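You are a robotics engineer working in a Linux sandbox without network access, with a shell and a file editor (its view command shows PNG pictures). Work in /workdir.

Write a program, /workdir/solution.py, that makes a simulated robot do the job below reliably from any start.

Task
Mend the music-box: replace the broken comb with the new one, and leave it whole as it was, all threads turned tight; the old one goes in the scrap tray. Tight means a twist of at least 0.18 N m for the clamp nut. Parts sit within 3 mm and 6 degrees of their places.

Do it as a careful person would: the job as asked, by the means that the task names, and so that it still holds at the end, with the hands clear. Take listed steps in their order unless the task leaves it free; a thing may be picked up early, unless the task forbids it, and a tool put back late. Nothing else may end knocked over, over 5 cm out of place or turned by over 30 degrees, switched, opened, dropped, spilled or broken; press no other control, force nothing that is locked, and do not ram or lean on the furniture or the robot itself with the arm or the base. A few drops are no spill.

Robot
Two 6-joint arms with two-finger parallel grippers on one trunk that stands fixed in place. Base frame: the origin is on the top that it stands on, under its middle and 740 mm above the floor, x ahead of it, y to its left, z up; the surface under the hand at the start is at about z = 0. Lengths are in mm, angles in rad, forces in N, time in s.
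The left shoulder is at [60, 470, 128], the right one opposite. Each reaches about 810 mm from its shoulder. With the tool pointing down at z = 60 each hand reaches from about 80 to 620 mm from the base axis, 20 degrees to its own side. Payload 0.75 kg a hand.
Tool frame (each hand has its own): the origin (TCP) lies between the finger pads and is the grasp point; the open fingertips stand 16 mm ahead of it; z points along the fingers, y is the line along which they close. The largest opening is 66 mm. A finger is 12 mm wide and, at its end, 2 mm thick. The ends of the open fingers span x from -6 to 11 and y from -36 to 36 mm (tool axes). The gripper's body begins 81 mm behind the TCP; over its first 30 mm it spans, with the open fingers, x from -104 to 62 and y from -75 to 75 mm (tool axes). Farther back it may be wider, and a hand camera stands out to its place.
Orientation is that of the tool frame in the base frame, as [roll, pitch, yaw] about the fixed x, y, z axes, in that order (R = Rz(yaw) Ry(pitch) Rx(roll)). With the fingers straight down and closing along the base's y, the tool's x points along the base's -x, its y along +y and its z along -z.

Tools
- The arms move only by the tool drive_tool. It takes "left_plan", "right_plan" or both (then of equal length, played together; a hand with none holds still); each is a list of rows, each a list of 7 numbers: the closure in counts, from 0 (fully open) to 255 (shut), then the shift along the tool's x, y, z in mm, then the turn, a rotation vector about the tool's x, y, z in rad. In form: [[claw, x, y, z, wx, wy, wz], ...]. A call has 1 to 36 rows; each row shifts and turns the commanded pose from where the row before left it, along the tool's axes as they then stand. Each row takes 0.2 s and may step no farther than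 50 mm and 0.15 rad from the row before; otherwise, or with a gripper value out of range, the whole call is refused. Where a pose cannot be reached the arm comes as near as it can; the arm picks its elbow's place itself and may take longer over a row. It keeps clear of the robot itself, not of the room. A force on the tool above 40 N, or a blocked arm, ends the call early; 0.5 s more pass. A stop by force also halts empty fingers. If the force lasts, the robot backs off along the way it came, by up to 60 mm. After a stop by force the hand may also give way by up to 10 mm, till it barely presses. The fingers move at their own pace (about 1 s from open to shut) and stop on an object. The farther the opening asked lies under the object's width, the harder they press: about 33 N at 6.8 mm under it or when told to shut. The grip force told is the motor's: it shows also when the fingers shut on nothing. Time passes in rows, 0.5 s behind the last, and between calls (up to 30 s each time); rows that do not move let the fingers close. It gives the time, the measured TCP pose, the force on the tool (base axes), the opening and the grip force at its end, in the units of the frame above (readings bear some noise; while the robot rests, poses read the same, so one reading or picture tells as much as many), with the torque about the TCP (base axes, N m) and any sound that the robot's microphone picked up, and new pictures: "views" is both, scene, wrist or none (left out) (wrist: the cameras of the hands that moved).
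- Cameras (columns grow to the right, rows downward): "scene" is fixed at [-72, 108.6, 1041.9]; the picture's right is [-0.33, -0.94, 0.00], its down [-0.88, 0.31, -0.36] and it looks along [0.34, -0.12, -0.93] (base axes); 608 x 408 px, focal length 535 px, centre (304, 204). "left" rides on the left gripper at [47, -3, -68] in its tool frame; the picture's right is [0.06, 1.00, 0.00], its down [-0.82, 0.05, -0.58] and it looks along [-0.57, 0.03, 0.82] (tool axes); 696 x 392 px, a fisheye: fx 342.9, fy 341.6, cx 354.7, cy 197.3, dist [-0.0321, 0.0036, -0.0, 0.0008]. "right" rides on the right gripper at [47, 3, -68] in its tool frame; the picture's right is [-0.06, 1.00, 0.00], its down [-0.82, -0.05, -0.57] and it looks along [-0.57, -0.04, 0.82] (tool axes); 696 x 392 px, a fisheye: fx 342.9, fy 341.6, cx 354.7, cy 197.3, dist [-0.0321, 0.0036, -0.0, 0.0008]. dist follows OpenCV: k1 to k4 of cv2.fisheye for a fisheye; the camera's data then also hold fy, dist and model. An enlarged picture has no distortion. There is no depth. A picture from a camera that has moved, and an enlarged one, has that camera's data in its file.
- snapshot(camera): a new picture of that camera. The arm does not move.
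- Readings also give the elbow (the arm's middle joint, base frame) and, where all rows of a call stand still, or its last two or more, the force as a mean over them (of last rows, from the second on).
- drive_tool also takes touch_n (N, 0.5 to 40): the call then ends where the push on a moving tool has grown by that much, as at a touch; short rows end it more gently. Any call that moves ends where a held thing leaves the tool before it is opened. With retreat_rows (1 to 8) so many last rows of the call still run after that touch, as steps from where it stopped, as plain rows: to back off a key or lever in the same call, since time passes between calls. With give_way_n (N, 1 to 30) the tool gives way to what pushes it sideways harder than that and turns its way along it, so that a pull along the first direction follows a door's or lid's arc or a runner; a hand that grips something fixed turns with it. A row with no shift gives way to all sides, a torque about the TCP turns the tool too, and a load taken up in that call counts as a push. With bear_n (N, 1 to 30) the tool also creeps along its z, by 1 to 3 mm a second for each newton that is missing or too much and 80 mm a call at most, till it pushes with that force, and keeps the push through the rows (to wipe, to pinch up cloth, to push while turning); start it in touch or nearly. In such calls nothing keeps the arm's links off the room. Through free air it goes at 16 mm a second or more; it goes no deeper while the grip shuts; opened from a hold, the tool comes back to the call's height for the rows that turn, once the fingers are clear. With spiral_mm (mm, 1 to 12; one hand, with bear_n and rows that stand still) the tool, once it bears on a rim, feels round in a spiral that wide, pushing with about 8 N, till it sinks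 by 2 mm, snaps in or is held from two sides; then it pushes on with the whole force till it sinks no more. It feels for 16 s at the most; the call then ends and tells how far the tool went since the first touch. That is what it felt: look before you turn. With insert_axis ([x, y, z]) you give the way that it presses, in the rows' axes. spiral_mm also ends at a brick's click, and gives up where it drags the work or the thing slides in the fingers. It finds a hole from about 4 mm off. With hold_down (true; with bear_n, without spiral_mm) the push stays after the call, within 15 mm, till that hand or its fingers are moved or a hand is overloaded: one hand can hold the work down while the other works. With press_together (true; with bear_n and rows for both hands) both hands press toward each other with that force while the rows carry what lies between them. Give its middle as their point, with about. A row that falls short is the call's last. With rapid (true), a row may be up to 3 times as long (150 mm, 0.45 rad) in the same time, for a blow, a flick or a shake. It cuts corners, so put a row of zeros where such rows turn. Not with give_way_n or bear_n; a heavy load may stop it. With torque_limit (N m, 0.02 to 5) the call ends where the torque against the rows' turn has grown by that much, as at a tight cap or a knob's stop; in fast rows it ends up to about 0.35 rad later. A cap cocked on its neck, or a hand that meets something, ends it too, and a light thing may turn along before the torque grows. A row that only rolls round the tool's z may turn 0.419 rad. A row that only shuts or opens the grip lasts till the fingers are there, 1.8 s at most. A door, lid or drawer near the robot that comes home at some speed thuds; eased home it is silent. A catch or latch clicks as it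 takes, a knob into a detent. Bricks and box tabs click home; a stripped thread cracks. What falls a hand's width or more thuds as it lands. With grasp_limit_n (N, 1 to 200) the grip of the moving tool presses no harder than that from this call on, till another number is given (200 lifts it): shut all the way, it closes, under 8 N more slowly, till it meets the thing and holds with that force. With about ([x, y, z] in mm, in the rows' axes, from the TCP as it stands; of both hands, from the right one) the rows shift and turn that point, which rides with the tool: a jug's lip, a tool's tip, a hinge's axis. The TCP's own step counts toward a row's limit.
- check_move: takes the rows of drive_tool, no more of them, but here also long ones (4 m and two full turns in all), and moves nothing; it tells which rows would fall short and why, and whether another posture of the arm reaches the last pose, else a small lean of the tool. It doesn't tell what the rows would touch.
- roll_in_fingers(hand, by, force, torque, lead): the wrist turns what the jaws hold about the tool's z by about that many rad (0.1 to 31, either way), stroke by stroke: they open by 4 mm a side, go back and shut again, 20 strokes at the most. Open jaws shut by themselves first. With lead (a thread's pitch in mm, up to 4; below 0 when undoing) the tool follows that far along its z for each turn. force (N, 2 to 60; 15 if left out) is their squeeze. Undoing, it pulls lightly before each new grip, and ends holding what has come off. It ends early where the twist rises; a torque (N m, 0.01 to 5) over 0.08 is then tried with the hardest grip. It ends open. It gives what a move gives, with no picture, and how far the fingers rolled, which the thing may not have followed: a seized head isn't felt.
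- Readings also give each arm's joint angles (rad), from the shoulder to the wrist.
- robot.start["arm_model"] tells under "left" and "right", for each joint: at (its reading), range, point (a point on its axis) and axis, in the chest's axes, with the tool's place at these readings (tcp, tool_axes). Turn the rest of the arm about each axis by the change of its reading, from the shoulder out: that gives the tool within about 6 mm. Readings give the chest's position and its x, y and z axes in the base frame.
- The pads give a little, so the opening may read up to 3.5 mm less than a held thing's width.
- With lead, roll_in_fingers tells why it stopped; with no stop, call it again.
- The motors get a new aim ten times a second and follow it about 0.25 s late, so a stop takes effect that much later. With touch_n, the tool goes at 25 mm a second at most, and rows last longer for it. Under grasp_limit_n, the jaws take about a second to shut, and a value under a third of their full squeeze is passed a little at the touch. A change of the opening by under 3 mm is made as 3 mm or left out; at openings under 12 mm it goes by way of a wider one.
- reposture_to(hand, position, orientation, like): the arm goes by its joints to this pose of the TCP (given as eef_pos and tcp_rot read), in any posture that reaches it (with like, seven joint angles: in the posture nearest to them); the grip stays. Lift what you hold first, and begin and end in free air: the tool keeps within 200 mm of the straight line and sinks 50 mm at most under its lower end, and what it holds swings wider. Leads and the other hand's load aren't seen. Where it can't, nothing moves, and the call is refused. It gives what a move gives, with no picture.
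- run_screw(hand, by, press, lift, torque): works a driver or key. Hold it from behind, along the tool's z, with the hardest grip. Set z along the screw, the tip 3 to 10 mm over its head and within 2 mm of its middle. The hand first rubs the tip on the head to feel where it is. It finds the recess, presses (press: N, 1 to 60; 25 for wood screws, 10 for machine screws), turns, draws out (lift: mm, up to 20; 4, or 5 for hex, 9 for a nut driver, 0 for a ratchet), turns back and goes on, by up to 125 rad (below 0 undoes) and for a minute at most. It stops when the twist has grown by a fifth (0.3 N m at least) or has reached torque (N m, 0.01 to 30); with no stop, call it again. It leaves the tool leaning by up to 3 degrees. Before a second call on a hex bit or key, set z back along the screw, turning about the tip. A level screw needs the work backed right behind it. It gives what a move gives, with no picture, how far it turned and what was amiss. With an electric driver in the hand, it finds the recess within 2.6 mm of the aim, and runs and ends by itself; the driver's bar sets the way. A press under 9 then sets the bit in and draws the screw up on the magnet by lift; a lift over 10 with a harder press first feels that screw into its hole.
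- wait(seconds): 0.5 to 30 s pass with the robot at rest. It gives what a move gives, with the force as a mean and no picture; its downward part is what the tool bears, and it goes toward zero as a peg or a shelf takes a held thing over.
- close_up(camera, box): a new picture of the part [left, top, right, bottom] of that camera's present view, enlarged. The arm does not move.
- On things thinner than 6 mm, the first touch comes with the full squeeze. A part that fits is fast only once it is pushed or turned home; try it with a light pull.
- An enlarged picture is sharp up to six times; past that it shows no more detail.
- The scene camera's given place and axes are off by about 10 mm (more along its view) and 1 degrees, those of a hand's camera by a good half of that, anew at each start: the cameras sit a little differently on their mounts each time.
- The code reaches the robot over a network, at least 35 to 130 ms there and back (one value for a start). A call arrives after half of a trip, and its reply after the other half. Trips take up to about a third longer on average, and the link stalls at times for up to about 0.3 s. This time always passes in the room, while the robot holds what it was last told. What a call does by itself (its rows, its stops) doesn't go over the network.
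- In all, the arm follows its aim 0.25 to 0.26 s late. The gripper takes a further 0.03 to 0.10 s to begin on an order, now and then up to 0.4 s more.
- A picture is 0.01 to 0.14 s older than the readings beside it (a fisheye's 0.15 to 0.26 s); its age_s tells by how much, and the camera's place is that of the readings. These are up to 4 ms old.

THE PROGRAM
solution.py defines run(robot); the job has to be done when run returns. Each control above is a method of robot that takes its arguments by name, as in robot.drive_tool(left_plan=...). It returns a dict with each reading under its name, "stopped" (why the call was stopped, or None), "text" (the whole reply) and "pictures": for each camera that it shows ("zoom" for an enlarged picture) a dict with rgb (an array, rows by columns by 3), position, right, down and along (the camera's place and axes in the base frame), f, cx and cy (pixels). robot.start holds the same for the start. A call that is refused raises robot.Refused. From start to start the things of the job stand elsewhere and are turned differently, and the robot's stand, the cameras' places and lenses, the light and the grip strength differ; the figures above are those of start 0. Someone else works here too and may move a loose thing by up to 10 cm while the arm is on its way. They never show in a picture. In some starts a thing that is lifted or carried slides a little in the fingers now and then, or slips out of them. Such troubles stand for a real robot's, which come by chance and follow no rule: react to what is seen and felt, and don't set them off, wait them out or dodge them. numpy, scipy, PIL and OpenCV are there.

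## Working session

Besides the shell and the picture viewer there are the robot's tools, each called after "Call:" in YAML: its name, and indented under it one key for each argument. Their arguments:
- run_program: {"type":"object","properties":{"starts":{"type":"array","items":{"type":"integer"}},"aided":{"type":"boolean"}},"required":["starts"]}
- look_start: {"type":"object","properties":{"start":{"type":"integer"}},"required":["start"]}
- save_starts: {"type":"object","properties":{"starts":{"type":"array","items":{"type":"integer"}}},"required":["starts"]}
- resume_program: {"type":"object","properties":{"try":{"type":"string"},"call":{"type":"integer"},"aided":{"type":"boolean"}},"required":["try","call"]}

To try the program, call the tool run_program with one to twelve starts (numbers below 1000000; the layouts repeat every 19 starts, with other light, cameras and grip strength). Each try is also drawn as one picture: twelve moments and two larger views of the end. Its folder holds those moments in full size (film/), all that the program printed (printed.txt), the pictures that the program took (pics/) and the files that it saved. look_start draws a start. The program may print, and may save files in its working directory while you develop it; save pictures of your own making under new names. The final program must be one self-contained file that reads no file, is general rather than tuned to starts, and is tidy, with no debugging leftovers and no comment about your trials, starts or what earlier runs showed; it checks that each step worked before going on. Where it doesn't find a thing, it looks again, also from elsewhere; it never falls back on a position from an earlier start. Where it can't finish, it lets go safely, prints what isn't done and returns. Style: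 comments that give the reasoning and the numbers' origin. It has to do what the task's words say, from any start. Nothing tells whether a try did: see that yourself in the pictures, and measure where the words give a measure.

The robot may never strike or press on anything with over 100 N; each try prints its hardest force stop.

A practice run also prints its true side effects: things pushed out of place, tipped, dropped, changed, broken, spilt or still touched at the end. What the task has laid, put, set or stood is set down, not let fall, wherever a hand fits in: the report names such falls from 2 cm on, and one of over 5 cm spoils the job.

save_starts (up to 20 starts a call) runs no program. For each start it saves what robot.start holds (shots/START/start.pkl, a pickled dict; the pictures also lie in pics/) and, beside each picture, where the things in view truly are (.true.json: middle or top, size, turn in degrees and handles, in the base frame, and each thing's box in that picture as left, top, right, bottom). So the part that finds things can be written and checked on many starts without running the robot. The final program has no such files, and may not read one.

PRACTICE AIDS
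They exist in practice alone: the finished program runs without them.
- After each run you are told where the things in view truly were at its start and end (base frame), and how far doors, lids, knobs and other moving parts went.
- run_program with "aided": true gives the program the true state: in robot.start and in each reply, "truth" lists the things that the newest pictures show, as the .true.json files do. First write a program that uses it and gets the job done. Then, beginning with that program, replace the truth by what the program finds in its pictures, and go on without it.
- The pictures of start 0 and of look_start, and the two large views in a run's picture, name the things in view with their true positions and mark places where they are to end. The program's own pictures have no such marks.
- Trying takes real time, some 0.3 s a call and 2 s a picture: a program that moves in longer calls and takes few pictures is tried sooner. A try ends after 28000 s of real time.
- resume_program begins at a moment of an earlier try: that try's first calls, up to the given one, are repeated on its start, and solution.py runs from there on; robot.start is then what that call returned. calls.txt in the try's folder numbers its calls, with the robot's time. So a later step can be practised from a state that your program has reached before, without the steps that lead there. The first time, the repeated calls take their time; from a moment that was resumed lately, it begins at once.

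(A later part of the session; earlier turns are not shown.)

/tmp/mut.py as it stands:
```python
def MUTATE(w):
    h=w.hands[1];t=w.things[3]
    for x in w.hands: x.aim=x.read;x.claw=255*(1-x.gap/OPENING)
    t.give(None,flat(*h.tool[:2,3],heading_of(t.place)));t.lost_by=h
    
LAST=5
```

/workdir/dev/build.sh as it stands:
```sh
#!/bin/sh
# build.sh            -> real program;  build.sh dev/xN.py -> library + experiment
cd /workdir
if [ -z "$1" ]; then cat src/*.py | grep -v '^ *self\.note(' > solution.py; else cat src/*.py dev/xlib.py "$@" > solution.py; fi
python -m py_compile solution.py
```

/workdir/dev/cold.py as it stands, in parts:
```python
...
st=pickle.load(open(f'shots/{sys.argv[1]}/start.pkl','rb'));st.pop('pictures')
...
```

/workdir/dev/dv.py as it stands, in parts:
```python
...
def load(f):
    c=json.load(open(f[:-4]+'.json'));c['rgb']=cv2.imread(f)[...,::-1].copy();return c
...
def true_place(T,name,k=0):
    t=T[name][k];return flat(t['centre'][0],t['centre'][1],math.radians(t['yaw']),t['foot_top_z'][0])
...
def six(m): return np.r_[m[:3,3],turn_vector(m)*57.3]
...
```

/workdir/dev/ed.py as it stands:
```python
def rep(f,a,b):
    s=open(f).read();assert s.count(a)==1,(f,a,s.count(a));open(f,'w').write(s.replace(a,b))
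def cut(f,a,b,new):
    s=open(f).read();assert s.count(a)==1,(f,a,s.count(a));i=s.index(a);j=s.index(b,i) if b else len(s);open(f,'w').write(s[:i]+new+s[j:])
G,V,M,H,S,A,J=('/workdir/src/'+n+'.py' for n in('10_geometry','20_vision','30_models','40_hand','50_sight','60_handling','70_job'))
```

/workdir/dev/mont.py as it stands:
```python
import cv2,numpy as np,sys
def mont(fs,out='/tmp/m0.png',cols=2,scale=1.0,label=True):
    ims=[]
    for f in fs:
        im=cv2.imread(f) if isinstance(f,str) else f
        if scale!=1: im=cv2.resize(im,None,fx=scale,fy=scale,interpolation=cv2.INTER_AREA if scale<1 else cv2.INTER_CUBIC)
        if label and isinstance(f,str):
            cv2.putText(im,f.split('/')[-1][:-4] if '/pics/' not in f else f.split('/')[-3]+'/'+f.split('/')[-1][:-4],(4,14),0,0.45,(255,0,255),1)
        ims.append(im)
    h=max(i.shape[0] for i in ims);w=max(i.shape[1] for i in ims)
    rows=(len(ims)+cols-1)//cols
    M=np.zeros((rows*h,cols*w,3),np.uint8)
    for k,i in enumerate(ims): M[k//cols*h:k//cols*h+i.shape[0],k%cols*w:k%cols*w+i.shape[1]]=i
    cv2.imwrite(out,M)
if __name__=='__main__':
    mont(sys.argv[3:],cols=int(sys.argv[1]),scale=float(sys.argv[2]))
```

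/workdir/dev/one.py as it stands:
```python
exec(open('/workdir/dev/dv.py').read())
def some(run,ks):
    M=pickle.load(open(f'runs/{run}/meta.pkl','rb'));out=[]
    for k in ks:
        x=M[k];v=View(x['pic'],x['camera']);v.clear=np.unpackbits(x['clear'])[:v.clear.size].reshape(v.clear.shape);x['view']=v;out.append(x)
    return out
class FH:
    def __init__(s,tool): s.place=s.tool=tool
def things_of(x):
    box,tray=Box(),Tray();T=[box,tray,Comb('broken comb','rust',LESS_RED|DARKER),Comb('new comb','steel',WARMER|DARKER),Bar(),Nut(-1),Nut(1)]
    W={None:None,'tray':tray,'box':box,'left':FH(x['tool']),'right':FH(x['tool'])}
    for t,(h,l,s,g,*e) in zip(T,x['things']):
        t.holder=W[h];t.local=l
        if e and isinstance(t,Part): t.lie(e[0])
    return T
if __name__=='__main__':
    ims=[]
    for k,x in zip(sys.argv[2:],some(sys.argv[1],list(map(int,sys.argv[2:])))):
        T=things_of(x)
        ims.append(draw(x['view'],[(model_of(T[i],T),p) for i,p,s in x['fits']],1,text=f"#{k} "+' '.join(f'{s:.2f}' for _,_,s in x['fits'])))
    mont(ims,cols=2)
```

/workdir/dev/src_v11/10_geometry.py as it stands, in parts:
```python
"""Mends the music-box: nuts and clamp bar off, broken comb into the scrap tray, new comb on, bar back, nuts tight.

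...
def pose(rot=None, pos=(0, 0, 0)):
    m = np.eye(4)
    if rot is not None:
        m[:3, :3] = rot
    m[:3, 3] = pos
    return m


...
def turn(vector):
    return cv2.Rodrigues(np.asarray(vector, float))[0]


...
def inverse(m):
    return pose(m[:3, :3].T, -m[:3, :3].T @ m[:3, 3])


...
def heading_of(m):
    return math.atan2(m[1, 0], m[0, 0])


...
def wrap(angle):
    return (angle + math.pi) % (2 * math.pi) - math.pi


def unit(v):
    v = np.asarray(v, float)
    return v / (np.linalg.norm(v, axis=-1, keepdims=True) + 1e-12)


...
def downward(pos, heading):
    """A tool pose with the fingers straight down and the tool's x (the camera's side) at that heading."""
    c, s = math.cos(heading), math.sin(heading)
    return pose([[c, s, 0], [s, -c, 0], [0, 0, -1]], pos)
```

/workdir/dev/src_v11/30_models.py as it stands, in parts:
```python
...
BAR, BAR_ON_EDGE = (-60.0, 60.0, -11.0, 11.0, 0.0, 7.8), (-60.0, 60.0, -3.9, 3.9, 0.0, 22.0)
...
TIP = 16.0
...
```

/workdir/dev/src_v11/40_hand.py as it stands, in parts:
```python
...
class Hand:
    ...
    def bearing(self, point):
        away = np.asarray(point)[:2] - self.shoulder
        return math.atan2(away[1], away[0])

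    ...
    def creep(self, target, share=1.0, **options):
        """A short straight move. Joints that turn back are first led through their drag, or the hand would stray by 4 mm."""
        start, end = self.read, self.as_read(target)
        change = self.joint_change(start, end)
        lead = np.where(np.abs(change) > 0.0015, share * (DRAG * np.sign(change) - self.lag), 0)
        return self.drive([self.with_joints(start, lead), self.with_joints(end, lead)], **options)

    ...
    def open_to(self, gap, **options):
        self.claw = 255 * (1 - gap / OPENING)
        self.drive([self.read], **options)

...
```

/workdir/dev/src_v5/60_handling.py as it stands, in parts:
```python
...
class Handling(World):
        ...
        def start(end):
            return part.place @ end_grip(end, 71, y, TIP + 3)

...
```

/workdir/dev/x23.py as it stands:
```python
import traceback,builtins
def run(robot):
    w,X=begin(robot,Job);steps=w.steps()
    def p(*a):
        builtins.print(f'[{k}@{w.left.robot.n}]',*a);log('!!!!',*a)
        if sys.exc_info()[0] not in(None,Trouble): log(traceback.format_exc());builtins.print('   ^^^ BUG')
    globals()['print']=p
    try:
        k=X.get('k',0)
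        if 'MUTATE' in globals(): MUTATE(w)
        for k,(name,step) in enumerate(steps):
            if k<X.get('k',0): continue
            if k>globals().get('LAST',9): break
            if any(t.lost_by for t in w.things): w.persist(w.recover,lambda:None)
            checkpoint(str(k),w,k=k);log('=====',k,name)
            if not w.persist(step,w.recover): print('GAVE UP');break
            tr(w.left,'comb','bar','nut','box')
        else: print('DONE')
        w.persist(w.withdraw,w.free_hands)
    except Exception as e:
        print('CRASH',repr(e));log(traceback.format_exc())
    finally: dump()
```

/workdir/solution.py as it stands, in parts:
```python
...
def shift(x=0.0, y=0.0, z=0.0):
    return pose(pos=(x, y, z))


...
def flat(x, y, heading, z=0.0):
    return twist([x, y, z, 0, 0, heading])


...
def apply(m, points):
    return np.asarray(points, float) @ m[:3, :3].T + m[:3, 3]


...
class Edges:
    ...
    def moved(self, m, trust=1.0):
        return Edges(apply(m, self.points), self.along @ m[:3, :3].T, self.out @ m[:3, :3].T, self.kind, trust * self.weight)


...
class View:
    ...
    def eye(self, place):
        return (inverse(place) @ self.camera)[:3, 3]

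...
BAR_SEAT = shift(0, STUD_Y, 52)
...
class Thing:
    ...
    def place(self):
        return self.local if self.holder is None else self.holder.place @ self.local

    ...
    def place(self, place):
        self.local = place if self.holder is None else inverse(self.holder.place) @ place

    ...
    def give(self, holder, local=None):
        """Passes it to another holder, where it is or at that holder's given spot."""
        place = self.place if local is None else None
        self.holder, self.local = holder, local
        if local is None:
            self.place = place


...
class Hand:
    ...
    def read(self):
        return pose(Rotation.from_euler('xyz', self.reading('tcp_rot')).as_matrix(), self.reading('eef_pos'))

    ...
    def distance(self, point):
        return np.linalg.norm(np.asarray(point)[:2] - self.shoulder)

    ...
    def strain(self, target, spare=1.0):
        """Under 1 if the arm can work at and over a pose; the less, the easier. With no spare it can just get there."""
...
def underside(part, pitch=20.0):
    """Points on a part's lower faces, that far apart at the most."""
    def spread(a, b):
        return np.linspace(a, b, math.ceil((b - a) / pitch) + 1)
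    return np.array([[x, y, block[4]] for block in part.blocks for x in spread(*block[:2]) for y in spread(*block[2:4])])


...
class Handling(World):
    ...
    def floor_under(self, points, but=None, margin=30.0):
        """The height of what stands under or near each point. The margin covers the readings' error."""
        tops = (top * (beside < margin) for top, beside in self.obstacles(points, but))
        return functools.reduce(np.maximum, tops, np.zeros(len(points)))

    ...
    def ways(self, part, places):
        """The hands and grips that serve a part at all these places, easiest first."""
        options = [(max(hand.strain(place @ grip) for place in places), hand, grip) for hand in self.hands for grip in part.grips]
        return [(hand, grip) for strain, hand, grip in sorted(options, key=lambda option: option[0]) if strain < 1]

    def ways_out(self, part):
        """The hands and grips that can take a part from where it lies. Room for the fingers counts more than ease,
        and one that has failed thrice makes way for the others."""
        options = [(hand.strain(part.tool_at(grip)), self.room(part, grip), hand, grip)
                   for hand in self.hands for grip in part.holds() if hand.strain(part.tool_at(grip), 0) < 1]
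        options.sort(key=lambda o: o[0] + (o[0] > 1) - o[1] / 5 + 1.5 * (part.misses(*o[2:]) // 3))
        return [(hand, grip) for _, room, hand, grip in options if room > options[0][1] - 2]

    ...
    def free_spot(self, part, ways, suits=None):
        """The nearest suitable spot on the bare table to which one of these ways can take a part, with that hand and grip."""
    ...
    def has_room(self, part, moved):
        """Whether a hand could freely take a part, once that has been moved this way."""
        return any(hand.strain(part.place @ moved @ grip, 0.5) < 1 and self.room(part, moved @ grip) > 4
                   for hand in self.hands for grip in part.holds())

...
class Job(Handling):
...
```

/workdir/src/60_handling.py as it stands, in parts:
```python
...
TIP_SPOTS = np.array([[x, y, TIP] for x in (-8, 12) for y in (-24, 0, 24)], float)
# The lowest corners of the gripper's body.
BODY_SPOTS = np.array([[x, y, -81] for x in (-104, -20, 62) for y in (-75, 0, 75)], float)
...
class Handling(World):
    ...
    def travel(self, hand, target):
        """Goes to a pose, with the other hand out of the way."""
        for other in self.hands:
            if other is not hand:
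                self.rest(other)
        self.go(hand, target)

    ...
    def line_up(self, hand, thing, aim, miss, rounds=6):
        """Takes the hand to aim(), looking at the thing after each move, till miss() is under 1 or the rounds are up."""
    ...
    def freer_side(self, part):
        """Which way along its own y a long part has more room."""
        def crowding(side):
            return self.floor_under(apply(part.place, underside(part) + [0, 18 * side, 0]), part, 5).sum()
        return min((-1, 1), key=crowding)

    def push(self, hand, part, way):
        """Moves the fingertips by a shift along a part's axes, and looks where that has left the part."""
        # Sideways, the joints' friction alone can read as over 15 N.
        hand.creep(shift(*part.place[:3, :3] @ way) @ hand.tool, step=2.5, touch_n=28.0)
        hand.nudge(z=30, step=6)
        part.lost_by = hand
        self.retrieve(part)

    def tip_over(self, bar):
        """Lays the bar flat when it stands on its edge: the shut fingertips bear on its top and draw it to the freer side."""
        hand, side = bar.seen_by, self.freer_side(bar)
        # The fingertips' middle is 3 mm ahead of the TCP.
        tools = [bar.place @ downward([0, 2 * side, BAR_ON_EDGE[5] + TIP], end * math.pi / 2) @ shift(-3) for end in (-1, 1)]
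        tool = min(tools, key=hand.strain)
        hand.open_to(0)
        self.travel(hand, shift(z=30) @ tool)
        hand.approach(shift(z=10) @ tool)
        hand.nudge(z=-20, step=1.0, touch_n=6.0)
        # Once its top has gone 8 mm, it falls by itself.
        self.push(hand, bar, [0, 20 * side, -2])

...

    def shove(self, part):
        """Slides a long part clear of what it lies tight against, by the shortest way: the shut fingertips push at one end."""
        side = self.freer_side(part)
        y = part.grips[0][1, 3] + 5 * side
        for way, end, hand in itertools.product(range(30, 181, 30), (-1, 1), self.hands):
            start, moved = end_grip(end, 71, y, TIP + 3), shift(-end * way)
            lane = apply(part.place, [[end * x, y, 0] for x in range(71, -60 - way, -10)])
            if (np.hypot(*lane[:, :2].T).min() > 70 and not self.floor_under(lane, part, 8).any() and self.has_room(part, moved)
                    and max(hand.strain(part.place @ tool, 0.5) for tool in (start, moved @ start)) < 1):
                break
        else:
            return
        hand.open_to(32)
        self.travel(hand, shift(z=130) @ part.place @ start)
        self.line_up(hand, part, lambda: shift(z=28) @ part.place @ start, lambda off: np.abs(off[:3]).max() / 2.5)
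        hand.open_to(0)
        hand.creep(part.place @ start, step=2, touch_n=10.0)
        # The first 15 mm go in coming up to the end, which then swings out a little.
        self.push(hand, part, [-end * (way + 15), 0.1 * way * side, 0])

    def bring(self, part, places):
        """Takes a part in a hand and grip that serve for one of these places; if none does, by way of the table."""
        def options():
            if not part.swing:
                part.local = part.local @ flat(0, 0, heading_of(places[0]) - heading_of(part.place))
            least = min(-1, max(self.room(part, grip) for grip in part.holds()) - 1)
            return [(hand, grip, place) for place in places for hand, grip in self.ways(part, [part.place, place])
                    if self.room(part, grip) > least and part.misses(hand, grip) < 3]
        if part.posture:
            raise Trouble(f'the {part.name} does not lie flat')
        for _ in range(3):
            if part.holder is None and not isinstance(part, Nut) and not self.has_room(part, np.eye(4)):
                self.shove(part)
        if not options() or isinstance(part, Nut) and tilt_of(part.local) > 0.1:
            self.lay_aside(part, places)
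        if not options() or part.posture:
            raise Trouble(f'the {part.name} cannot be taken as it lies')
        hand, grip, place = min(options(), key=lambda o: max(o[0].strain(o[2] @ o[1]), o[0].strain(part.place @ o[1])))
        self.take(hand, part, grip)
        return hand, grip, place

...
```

```bash
cd /workdir && grep -n "truth\|self.note" solution.py
cat > dev/moved.py <<'E'
exec(open('dev/dv.py').read())
def setup(s):
    class R: start=pickle.load(open(f'shots/{s}/start.pkl','rb'))
    w=Job(R);T={}
    for t in json.load(open(glob.glob(f'shots/{s}/pics/*scene.true.json')[0]))['things']: T.setdefault(t['name'],[]).append(t)
    for t,n in((w.box,'musical box'),(w.tray,'scrap tray'),(w.new,'new comb')): t.local=true_place(T,n);t.local[2,3]=0
    for n in w.nuts: n.give(w.box,n.rest)
    w.bar.give(None)
    w.bar.local=w.free_spot(w.bar,w.ways_out(w.bar),lambda spot, ease: any(hand.strain(spot @ grip) < ease for hand, grip in w.ways(w.bar, [spot, w.box.place@BAR_SEAT])))[0]
    w.old.give(w.tray,shift(z=4));return w
def cases(w,rng,n):
    c=w.new;p0=c.local
    for k in range(n):
        a=rng.uniform(0,6.283);d=rng.uniform(50,100);c.local=shift(d*math.cos(a),d*math.sin(a))@p0@flat(0,0,rng.normal(0,.06))
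        pts=apply(c.local,underside(c,10))
        if w.floor_under(pts,c,5).any() or min(h.distance(p) for h in w.hands for p in pts)<95: continue
        yield c
if __name__=='__main__':
    rng=np.random.default_rng(0);tot=np.zeros(3)
    for s in range(19):
        w=setup(s);r=np.zeros(3);ex=[]
        for c in cases(w,rng,120):
            bad=not w.ways_out(c);r+=[1,not w.has_room(c,np.eye(4)),bad]
            if bad: ex.append(six(c.place).round()[[0,1,5]].tolist())
        tot+=r
        if r[1]: print(s,r,ex[:3])
    print(tot)
E
python dev/moved.py
```

```text
1364:        # A part that seems to end just over the table in truth stands on it.
1 [115.  12.   3.] [[122.0, -316.0, -97.0], [121.0, -309.0, -101.0], [124.0, -310.0, -106.0]]
4 [88. 11.  1.] [[202.0, -343.0, -127.0]]
8 [101.  29.  27.] [[205.0, -352.0, -52.0], [187.0, -376.0, -46.0], [145.0, -363.0, -40.0]]
9 [91.  6.  1.] [[155.0, -303.0, -104.0]]
10 [101.  23.  18.] [[221.0, -395.0, -72.0], [192.0, -409.0, -73.0], [167.0, -376.0, -73.0]]
11 [120.   1.   0.] []
14 [119.  28.  10.] [[217.0, -401.0, 11.0], [235.0, -421.0, 16.0], [226.0, -401.0, 20.0]]
15 [108.  22.  10.] [[225.0, -388.0, 15.0], [231.0, -414.0, 12.0], [211.0, -400.0, 13.0]]
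16 [120.   2.   0.] []
17 [84. 12.  5.] [[196.0, -342.0, 33.0], [203.0, -363.0, 30.0], [204.0, -362.0, 26.0]]
[2005.  146.   75.]
```

```bash
cd /workdir && cat > /tmp/mc.py <<'E'
exec(open('dev/moved.py').read().split("if __name__")[0])
def pushes(part,way,kinds):
    y=-21
    if 'e' in kinds:
        for end in(-1,1): yield 'e',np.array([74*end,y,3.]),np.array([-end,0,0.]),shift(-end*way)
    for k,yy,sg in(('r',-48,1),('f',49,-1)):
        if k in kinds: yield k,np.array([0,yy,3.]),np.array([0,sg,0.]),shift(0,sg*way)
        if k.upper() in kinds and way<=60:
            for end in(-1,1): yield k.upper(),np.array([35*end,yy,3.]),np.array([0,sg,0.]),shift(-31*end,-15)@flat(0,0,sg*end*math.atan(way/66))@shift(31*end,15)
def plan(w,part,kinds,heads,slants):
    for way in range(30,181,30):
        for k,at,al,moved in pushes(part,way,kinds):
            lane=apply(part.place,at+np.arange(0,way+16,10)[:,None]*al);swept=apply(part.place@moved,underside(part))
            if min(h.distance(p) for h in w.hands for p in np.r_[lane,swept])<100 or w.floor_under(np.r_[lane,swept],part,8).any() or not w.has_room(part,moved): continue
            for sl,hd,hand in itertools.product(slants,heads,w.hands):
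                b=hand.bearing(lane[0]);R=pose(turn(sl*np.array([-math.sin(b),math.cos(b),0])))@downward([0,0,0],heading_of(part.place)+hd)@shift(-3,0,-TIP)
                if max(hand.strain(shift(*p)@R,.5) for p in lane[::2])<1: return k,way,sl
rng=np.random.default_rng(0);C=[]
for s in (1,4,8,9,10,14,15,17):
    w=setup(s)
    for c in cases(w,rng,100):
        if not w.has_room(c,np.eye(4)): C.append((w,c.local,not w.ways_out(c)))
from collections import Counter
for kinds,heads,sl in(('e',[0,math.pi],[0]),('e',np.radians(range(0,360,90)),[0,.4]),('er',np.radians(range(0,360,90)),[0]),('erR',np.radians(range(0,360,90)),[0]),('er',np.radians(range(0,360,90)),[0,.4]),('erR',np.radians(range(0,360,90)),[0,.4]),('erf',np.radians(range(0,360,90)),[0,.4]),('erRfF',np.radians(range(0,360,90)),[0,.4])):
    r=[]
    for w,p,bad in C:
        if bad: w.new.local=p;r.append(plan(w,w.new,kinds,heads,sl))
    print(kinds,len(heads),sl,len(r),dict(Counter(r)))
E
time python /tmp/mc.py
```

```text
e 2 [0] 61 {None: 61}
e 4 [0, 0.4] 61 {None: 8, ('e', 30, 0.4): 25, ('e', 60, 0.4): 12, ('e', 60, 0): 8, ('e', 90, 0.4): 6, ('e', 30, 0): 2}
er 4 [0] 61 {('r', 30, 0): 5, ('r', 60, 0): 15, None: 24, ('e', 60, 0): 7, ('e', 30, 0): 2, ('r', 90, 0): 8}
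erR 4 [0] 61 {('r', 30, 0): 5, ('R', 30, 0): 13, None: 24, ('e', 60, 0): 7, ('e', 30, 0): 2, ('r', 60, 0): 7, ('r', 90, 0): 3}
er 4 [0, 0.4] 61 {('r', 30, 0): 3, ('e', 30, 0.4): 25, ('e', 60, 0.4): 7, ('r', 30, 0.4): 12, ('e', 90, 0.4): 6, ('e', 30, 0): 2, ('r', 60, 0): 5, ('r', 90, 0): 1}
erR 4 [0, 0.4] 61 {('r', 30, 0): 3, ('e', 30, 0.4): 25, ('R', 30, 0.4): 8, ('e', 60, 0.4): 4, ('r', 30, 0.4): 12, ('e', 90, 0.4): 6, ('e', 30, 0): 2, ('r', 60, 0): 1}
erf 4 [0, 0.4] 61 {('r', 30, 0): 3, ('e', 30, 0.4): 25, ('e', 60, 0.4): 7, ('r', 30, 0.4): 12, ('e', 90, 0.4): 6, ('e', 30, 0): 2, ('r', 60, 0): 5, ('f', 30, 0): 1}
erRfF 4 [0, 0.4] 61 {('r', 30, 0): 3, ('e', 30, 0.4): 25, ('R', 30, 0.4): 8, ('e', 60, 0.4): 4, ('r', 30, 0.4): 12, ('e', 90, 0.4): 6, ('e', 30, 0): 2, ('r', 60, 0): 1}
real	0m18.593s
user	0m18.743s
sys	0m0.040s
```

```bash
cd /workdir && python - <<'E'
exec(open('dev/ed.py').read())
cut(A,"    def shove(self","    def bring(self",'''    def pusher(self, part, lane):
        """A hand that can lead its shut fingertips along a lane, with its pose at the start in the part's frame; or None.
        Near its own shoulder a hand has to slant."""
        back = lane[0] - lane[-1]
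        for slant, turned, hand in itertools.product((0, 0.4), np.radians((0, 180, 90, -90)), self.hands):
            outward = pose(turn(slant * unit(np.cross([0, 0, 1], lane[0] - [*hand.shoulder, 0]))))
            tool = outward @ downward([0, 0, 0], math.atan2(back[1], back[0]) + turned) @ FROM_TIPS
            body = np.concatenate([apply(shift(*point) @ tool, BODY_SPOTS) for point in lane])
            if (max(hand.strain(shift(*point) @ tool, 0.5) for point in lane) < 1
                    and np.all(self.floor_under(body, part, 10) < body[:, 2] - 10)):
                return hand, inverse(part.place) @ shift(*lane[0]) @ tool
        return None

    def shove(self, part):
        """Slides a long part to where a hand has room and reach to take it, by the shortest way."""
        side = self.freer_side(part)
        y = part.grips[0][1, 3] + 5 * side
        # The fingertips start 14 mm off an end, which swings out a little when it is pushed, or off the back.
        pushes = [([74 * end, y, 3], [-end, 0.1 * side, 0]) for end in (-1, 1)] + [([0, part.blocks[0][2] - 14, 3], [0, 1, 0])]
        for way, (start, along) in itertools.product(range(30, 181, 30), np.array(pushes)):
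            moved = shift(*way * along.round())
            lane = apply(part.place, start + np.outer(np.linspace(0, way + 15, 7), along))
            ends = apply(part.place @ moved, underside(part))
            points = np.concatenate([lane, ends])
            # The trunk's foot is 60 mm in radius, and an arm's 90.
            if (np.hypot(*points[:, :2].T).min() < 65 or min(hand.distance(at) for hand in self.hands for at in points) < 100
                    or self.floor_under(lane, part, 8).any() or self.floor_under(ends, part, -4).any()):
                continue
            pusher = self.has_room(part, moved) and self.pusher(part, lane)
            if pusher:
                self.slide(part, *pusher, (way + 15) * along)
                return

    def slide(self, part, hand, start, way):
        hand.open_to(32)
        self.travel(hand, shift(z=130) @ part.place @ start)
        self.line_up(hand, part, lambda: shift(z=28) @ part.place @ start, lambda off: np.abs(off[:3]).max() / 2.5)
        hand.open_to(0)
        hand.creep(part.place @ start, step=2, touch_n=10.0)
        self.push(hand, part, way)

''')
rep(A,"""        # The fingertips' middle is 3 mm ahead of the TCP.
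        tools = [bar.place @ downward([0, 2 * side, BAR_ON_EDGE[5] + TIP], end * math.pi / 2) @ shift(-3) for end in (-1, 1)]
""","""        tools = [bar.place @ downward([0, 2 * side, BAR_ON_EDGE[5]], end * math.pi / 2) @ FROM_TIPS for end in (-1, 1)]
""")
rep(A,"""# The lowest corners of the gripper's body.""","""# The TCP as seen from the middle of the shut fingertips.
FROM_TIPS = shift(-3, 0, -TIP)
# The lowest corners of the gripper's body.""")
E
cat > /tmp/mc2.py <<'E'
exec(open('dev/moved.py').read().split("if __name__")[0])
from collections import Counter
rng=np.random.default_rng(0);r=[]
for s in (1,4,8,9,10,14,15,17):
    w=setup(s)
    for c in cases(w,rng,100):
        if not w.has_room(c,np.eye(4)):
            out=[None];w.slide=lambda p,h,st,way:out.append((h.side[0],'r' if way[0]==0 else 'e',int(abs(way).max()-15),round(math.acos(-st[2,2]),1) if st[2,2]>-.999 else 0,int(round(wrap(heading_of(st)-math.atan2(-way[1],-way[0]))/1.57))%4))
            w.shove(c);r.append(out[-1])
print(Counter(r).most_common())
E
python /tmp/mc2.py; cat dev/cold.py; grep -n "" runs/072_start150/calls.txt | sed -n '250,278p' | cut -c1-110
```

```text
[(('r', 'e', 30, 0.4, 0), 51), (('r', 'r', 30, 0.4, 0), 12), (('r', 'r', 30, 0, 1), 6), (('r', 'e', 60, 0.4, 0), 6), (('r', 'r', 60, 0, 3), 4), (('r', 'r', 30, 0, 3), 4), (('r', 'e', 30, 0, 2), 3), (('r', 'e', 30, 0, 1), 3), (('r', 'e', 30, 0, 3), 3), (('r', 'e', 60, 0.4, 3), 2), (('r', 'e', 90, 0.4, 1), 2), (('r', 'e', 90, 0.4, 3), 2), (('r', 'r', 30, 0, 0), 1), (('r', 'r', 60, 0, 1), 1), (('r', 'e', 30, 0.4, 3), 1), (None, 1), (('r', 'e', 120, 0.4, 3), 1), (('r', 'r', 120, 0, 3), 1)]
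# cold.py START STEP LAST 'python that sets the things' : resume build without a checkpoint (for real-build runs)
import sys,pickle,base64,subprocess
st=pickle.load(open(f'shots/{sys.argv[1]}/start.pkl','rb'));st.pop('pictures')
open('/tmp/mut.py','w').write(f'''
import base64
def begin(robot,cls):
    robot=Counted(robot);st=pickle.loads(base64.b64decode({base64.b64encode(pickle.dumps(st))!r}));st.update(robot.start);robot.start=st
    return cls(robot),dict(k={sys.argv[2]})
def F(x,y,d): return flat(x,y,math.radians(d))
def MUTATE(w):
    for h in w.hands: h.calibrate()
    {sys.argv[4]}
LAST={sys.argv[3]}
''')
subprocess.run(['sh','dev/build.sh','dev/x23.py','/tmp/mut.py'])
250:250 401.9 s wait
251:251 402.1 s snapshot
252:252 404.9 s drive_tool
253:253 406.0 s wait
254:254 406.1 s snapshot
255:255 414.1 s drive_tool
256:256 415.3 s drive_tool
257:257 416.4 s drive_tool
258:258 417.4 s drive_tool
259:259 418.6 s drive_tool
260:260 419.8 s drive_tool
261:261 421.0 s drive_tool
262:262 422.1 s wait
263:263 422.2 s snapshot
264:264 423.6 s drive_tool
265:265 427.6 s drive_tool
266:266 430.3 s drive_tool
267:267 431.4 s wait
268:268 431.5 s snapshot
269:269 433.1 s drive_tool
270:270 434.2 s wait
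271:271 434.3 s snapshot
272:272 435.6 s drive_tool
273:273 437.4 s drive_tool
274:274 445.0 s drive_tool
275:275 446.6 s drive_tool
276:276 454.6 s drive_tool
277:277 456.4 s drive_tool
278:278 489.2 s drive_tool
```

Call:
save_starts:
  starts: [150]

```text
shots/150: start.pkl, pics/000_scene.true.json, pics/000_right.true.json, pics/000_left.true.json
```

```bash
cd /workdir && python dev/cold.py 150 5 5 'w.box.local=F(247,-10,-89);w.tray.local=F(194,287,-118);w.new.local=F(175,-316,32);w.new.seen_by=w.hands[1];w.bar.give(None,F(110,-176,-90));w.old.give(w.tray,shift(z=4));[n.give(w.box,n.rest) for n in w.nuts]' && echo ok
```

```text
ok
```

Call:
resume_program:
  try: "072_start150"
  call: 278
  aided: true

```text
start 150: the program ran to its end; ended at 2109 s after 1247 calls; force stops 0; side effects: none; picture: runs/074_start150/film.png
truly, at the start (base frame, mm): musical box middle [247.0, -10.0, 40.0], turned -89.0 degrees; new comb middle [246.0, -274.0, 5.0], turned 30.0 degrees; clamp bar middle [211.0, -10.0, 56.0], turned -89.0 degrees; clamp nut middle [210.0, 32.0, 67.0], turned -89.0 degrees; clamp nut middle [212.0, -52.0, 67.0], turned -89.0 degrees; broken comb middle [232.0, -10.0, 47.0], turned -89.0 degrees; scrap tray inside top [194.0, 287.0, 4.0], turned -118.0 degrees; leaflet middle [481.0, -49.0, 133.0], turned -91.0 degrees; scrap tray middle [194.0, 287.0, 13.0], turned -118.0 degrees
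truly, at the end (base frame, mm): musical box middle [247.0, -10.0, 40.0], turned -89.0 degrees; new comb middle [232.0, -9.0, 47.0], turned -89.0 degrees; clamp bar middle [110.0, -176.0, 4.0], turned -90.0 degrees; clamp nut middle [208.0, 87.0, 33.0], turned 37.0 degrees; clamp nut middle [213.0, -107.0, 33.0], turned -107.0 degrees; broken comb middle [194.0, 299.0, 9.0], turned 61.0 degrees; scrap tray inside top [194.0, 287.0, 4.0], turned -118.0 degrees; scrap tray middle [194.0, 287.0, 13.0], turned -118.0 degrees
[5@126] Trouble: there is no room to put the new comb down.
[5@242] Trouble: there is no room to put the new comb down.
[5@355] Trouble: there is no room to put the new comb down.
[5@468] Trouble: there is no room to put the new comb down.
[5@581] Trouble: there is no room to put the new comb down.
[5@694] Trouble: there is no room to put the new comb down.
[5@807] Trouble: there is no room to put the new comb down.
[5@920] Trouble: there is no room to put the new comb down.
[5@1033] Trouble: there is no room to put the new comb down.
```

```bash
cd /workdir && sed 's/music-box/box/; s/   */ /g; s/ sp \[.*//; s/, (.broken comb.*//' runs/074_start150/log.txt | cut -c1-170 | head -36; grep truth runs/074_start150/log.txt | grep -o "new comb[^)]*" | uniq | head -12; python dev/one.py 074_start150 0 2 3 4
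```

```text
CHECKPOINT 5 12
===== 5 fit the new comb
 #4 t=504 see r new comb 0.87 n=110 d [-1.3 11.1 1.7 -0.8 1.7 -3.8] tcp [-18. 4. 149.2]
 [17 drive_tool] right hand out of reach, approached as far as the arm can: row 6 (row 6: the arm would meet the robot's body; short by 23.0 mm and 0.0 rad)
 #5 t=508 see r new comb 0.87 n=101 d [-1.8 -2.6 0.5 0.3 -0.6 -0.6] tcp [-53.3 -21. 92.7]
 [20 drive_tool] right hand out of reach, approached as far as the arm can: row 1 (row 1: the arm would meet the robot's body; short by 18.0 mm and 0.017 rad)
 #6 t=510 see r new comb 0.87 n=101 d [ 0.2 -0.2 -0. 0.1 -0.1 0. ] tcp [-53.5 -21.2 92.4]
 [23 drive_tool] right hand out of reach, approached as far as the arm can: row 1 (row 1: the arm would meet the robot's body; short by 17.0 mm and 0.017 rad)
 #7 t=512 see r new comb 0.87 n=101 d [ 0. -0.1 0. 0.1 -0. -0. ] tcp [-53.7 -21.5 92.3]
 [26 drive_tool] right hand out of reach, approached as far as the arm can: row 1 (row 1: the arm would meet the robot's body; short by 18.0 mm and 0.017 rad)
 #8 t=514 see r new comb 0.84 n=96 d [-0.1 -0.1 -0.1 0.1 -0. 0. ] tcp [-53.9 -21.6 92.2]
 [29 drive_tool] right hand out of reach, approached as far as the arm can: row 1 (row 1: the arm would meet the robot's body; short by 18.0 mm and 0.017 rad)
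 #9 t=516 see r new comb 0.81 n=94 d [ 0. -0.1 0. 0. -0. 0. ] tcp [-54. -21.8 92.2]
 [32 drive_tool] right hand out of reach, approached as far as the arm can: row 1 (row 1: the arm would meet the robot's body; short by 18.0 mm and 0.017 rad)
 #10 t=518 see r new comb 0.86 n=99 d [-0. -0.1 0. 0.1 0. 0. ] tcp [-54. -22. 92.2]
 [35 drive_tool] right hand out of reach, approached as far as the arm can: row 1 (row 1: the arm would meet the robot's body; short by 17.0 mm and 0.017 rad)
 #11 t=520 see r new comb 0.84 n=97 d [-0.3 0.1 -0.1 0.1 -0.1 -0.1] tcp [-54.2 -22.1 91.9]
 #12 fallen r new comb | 0.82 p0 [ 185. -325. 1.] h31 t1 | 0.82 p0 [ 185. -325. 1.] h31 t1 | 0.82 p0 [ 185. -325. 1.] h31 t1
 truth [('new comb', [175.0, -316.0, 5.0], 32.0, 0)
 #13 fallen r new comb | 0.76 p0 [ 182. -321. 1.] h32 t4 | 0.76 p0 [ 183. -321. 1.] h32 t4 | 0.76 p0 [ 183. -321. 1.] h32 t4
 truth [('new comb', [175.0, -316.0, 5.0], 32.0, 0)
 #14 t=551 see r new comb 0.84 n=106 d [ 2. 1.1 -0.2 0.1 0.6 -0.4] tcp [-16.3 -5.4 146.8]
 [54 drive_tool] right hand out of reach, approached as far as the arm can: row 5 (row 5: the arm would meet the robot's body; short by 25.0 mm and 0.0 rad)
 #15 t=553 see r new comb 0.87 n=99 d [-1.3 -2.3 0.8 0.4 -0.4 -0.4] tcp [-54.4 -22. 94.8]
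 [57 drive_tool] right hand out of reach, approached as far as the arm can: row 2 (row 2: the arm would meet the robot's body; short by 11.0 mm and 0.017 rad)
 #16 t=556 see r new comb 0.87 n=99 d [-0.1 -0.1 -0.3 0.1 -0.1 -0.1] tcp [-54.8 -22.1 94.4]
 [60 drive_tool] right hand out of reach, approached as far as the arm can: row 1 (row 1: the arm would meet the robot's body; short by 18.0 mm and 0.017 rad)
 #17 t=558 see r new comb 0.88 n=100 d [-0.2 -0.1 0. 0. -0.1 0.1] tcp [-55.1 -22.2 94.3]
 [63 drive_tool] right hand out of reach, approached as far as the arm can: row 1 (row 1: the arm would meet the robot's body; short by 18.0 mm and 0.017 rad)
 #18 t=560 see r new comb 0.87 n=99 d [ 0.1 -0.1 -0.2 0.1 0. -0. ] tcp [-55.2 -22.4 94. ]
 [66 drive_tool] right hand out of reach, approached as far as the arm can: row 1 (row 1: the arm would meet the robot's body; short by 18.0 mm and 0.017 rad)
 #19 t=562 see r new comb 0.86 n=98 d [-0.1 -0. -0.1 0.1 0.1 -0. ] tcp [-55.3 -22.4 94. ]
 [69 drive_tool] right hand out of reach, approached as far as the arm can: row 1 (row 1: the arm would meet the robot's body; short by 18.0 mm and 0.017 rad)
 #20 t=564 see r new comb 0.86 n=98 d [-0. -0.1 -0.1 0.1 -0. -0. ] tcp [-55.3 -22.5 93.9]
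 [72 drive_tool] right hand out of reach, approached as far as the arm can: row 1 (row 1: the arm would meet the robot's body; short by 18.0 mm and 0.017 rad)
 #21 t=566 see r new comb 0.88 n=100 d [ 0. 0.1 -0.1 0.1 0. -0. ] tcp [-55.3 -22.7 94. ]
new comb', [175.0, -316.0, 5.0], 32.0, 0
new comb', [175.0, -315.0, 5.0], 32.0, 0
new comb', [202.0, -290.0, 5.0], 43.0, 0
new comb', [232.0, -9.0, 47.0], -89.0, 0Traceback (most recent call last):
  File "/workdir/dev/one.py", line 19, in <module>
    T=things_of(x)
  File "/workdir/dev/one.py", line 12, in things_of
    for t,(h,l,s,g,*e) in zip(T,x['things']):
                                ~^^^^^^^^^^
KeyError: 'things'
```

View /tmp/m0.png

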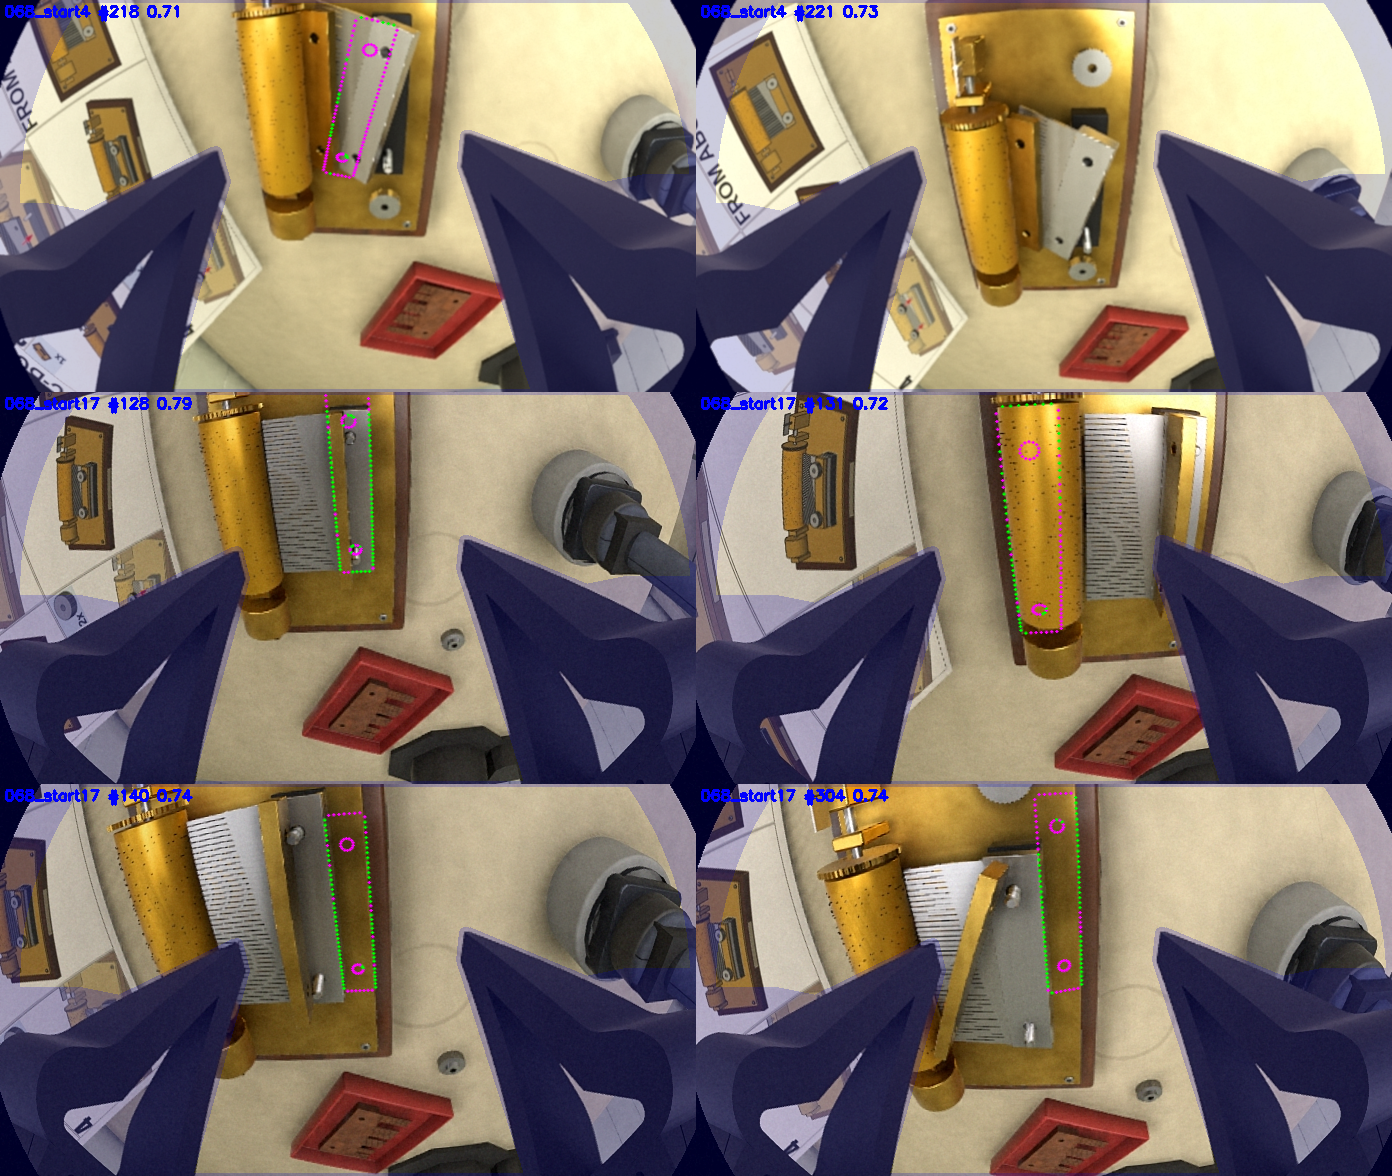

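```bash
cd /workdir && ls && wc -l src/* && diff -r src dev/src_v11 | head -200
```

```text
__pycache__
dev
old
pics
runs
shots
solution.py
src
start0
    93 src/10_geometry.py
   344 src/20_vision.py
   377 src/30_models.py
   281 src/40_hand.py
   215 src/50_sight.py
   683 src/60_handling.py
   272 src/70_job.py
  2265 total
diff -r src/60_handling.py dev/src_v11/60_handling.py
10,11d9
< # The TCP as seen from the middle of the shut fingertips.
< FROM_TIPS = shift(-3, 0, -TIP)
566c564,565
<         tools = [bar.place @ downward([0, 2 * side, BAR_ON_EDGE[5]], end * math.pi / 2) @ FROM_TIPS for end in (-1, 1)]
---
>         # The fingertips' middle is 3 mm ahead of the TCP.
>         tools = [bar.place @ downward([0, 2 * side, BAR_ON_EDGE[5] + TIP], end * math.pi / 2) @ shift(-3) for end in (-1, 1)]
601,613d599
<     def pusher(self, part, lane):
<         """A hand that can lead its shut fingertips along a lane, with its pose at the start in the part's frame; or None.
<         Near its own shoulder a hand has to slant."""
<         back = lane[0] - lane[-1]
<         for slant, turned, hand in itertools.product((0, 0.4), np.radians((0, 180, 90, -90)), self.hands):
<             outward = pose(turn(slant * unit(np.cross([0, 0, 1], lane[0] - [*hand.shoulder, 0]))))
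<             tool = outward @ downward([0, 0, 0], math.atan2(back[1], back[0]) + turned) @ FROM_TIPS
<             body = np.concatenate([apply(shift(*point) @ tool, BODY_SPOTS) for point in lane])
<             if (max(hand.strain(shift(*point) @ tool, 0.5) for point in lane) < 1
<                     and np.all(self.floor_under(body, part, 10) < body[:, 2] - 10)):
<                 return hand, inverse(part.place) @ shift(*lane[0]) @ tool
<         return None
< 
615c601
<         """Slides a long part to where a hand has room and reach to take it, by the shortest way."""
---
>         """Slides a long part clear of what it lies tight against, by the shortest way: the shut fingertips push at one end."""
618,634c604,611
<         # The fingertips start 14 mm off an end, which swings out a little when it is pushed, or off the back.
<         pushes = [([74 * end, y, 3], [-end, 0.1 * side, 0]) for end in (-1, 1)] + [([0, part.blocks[0][2] - 14, 3], [0, 1, 0])]
<         for way, (start, along) in itertools.product(range(30, 181, 30), np.array(pushes)):
<             moved = shift(*way * along.round())
<             lane = apply(part.place, start + np.outer(np.linspace(0, way + 15, 7), along))
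<             ends = apply(part.place @ moved, underside(part))
<             points = np.concatenate([lane, ends])
<             # The trunk's foot is 60 mm in radius, and an arm's 90.
<             if (np.hypot(*points[:, :2].T).min() < 65 or min(hand.distance(at) for hand in self.hands for at in points) < 100
<                     or self.floor_under(lane, part, 8).any() or self.floor_under(ends, part, -4).any()):
<                 continue
<             pusher = self.has_room(part, moved) and self.pusher(part, lane)
<             if pusher:
<                 self.slide(part, *pusher, (way + 15) * along)
<                 return
< 
<     def slide(self, part, hand, start, way):
---
>         for way, end, hand in itertools.product(range(30, 181, 30), (-1, 1), self.hands):
>             start, moved = end_grip(end, 71, y, TIP + 3), shift(-end * way)
>             lane = apply(part.place, [[end * x, y, 0] for x in range(71, -60 - way, -10)])
>             if (np.hypot(*lane[:, :2].T).min() > 70 and not self.floor_under(lane, part, 8).any() and self.has_room(part, moved)
>                     and max(hand.strain(part.place @ tool, 0.5) for tool in (start, moved @ start)) < 1):
>                 break
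>         else:
>             return
640c617,618
<         self.push(hand, part, way)
---
>         # The first 15 mm go in coming up to the end, which then swings out a little.
>         self.push(hand, part, [-end * (way + 15), 0.1 * way * side, 0])
```

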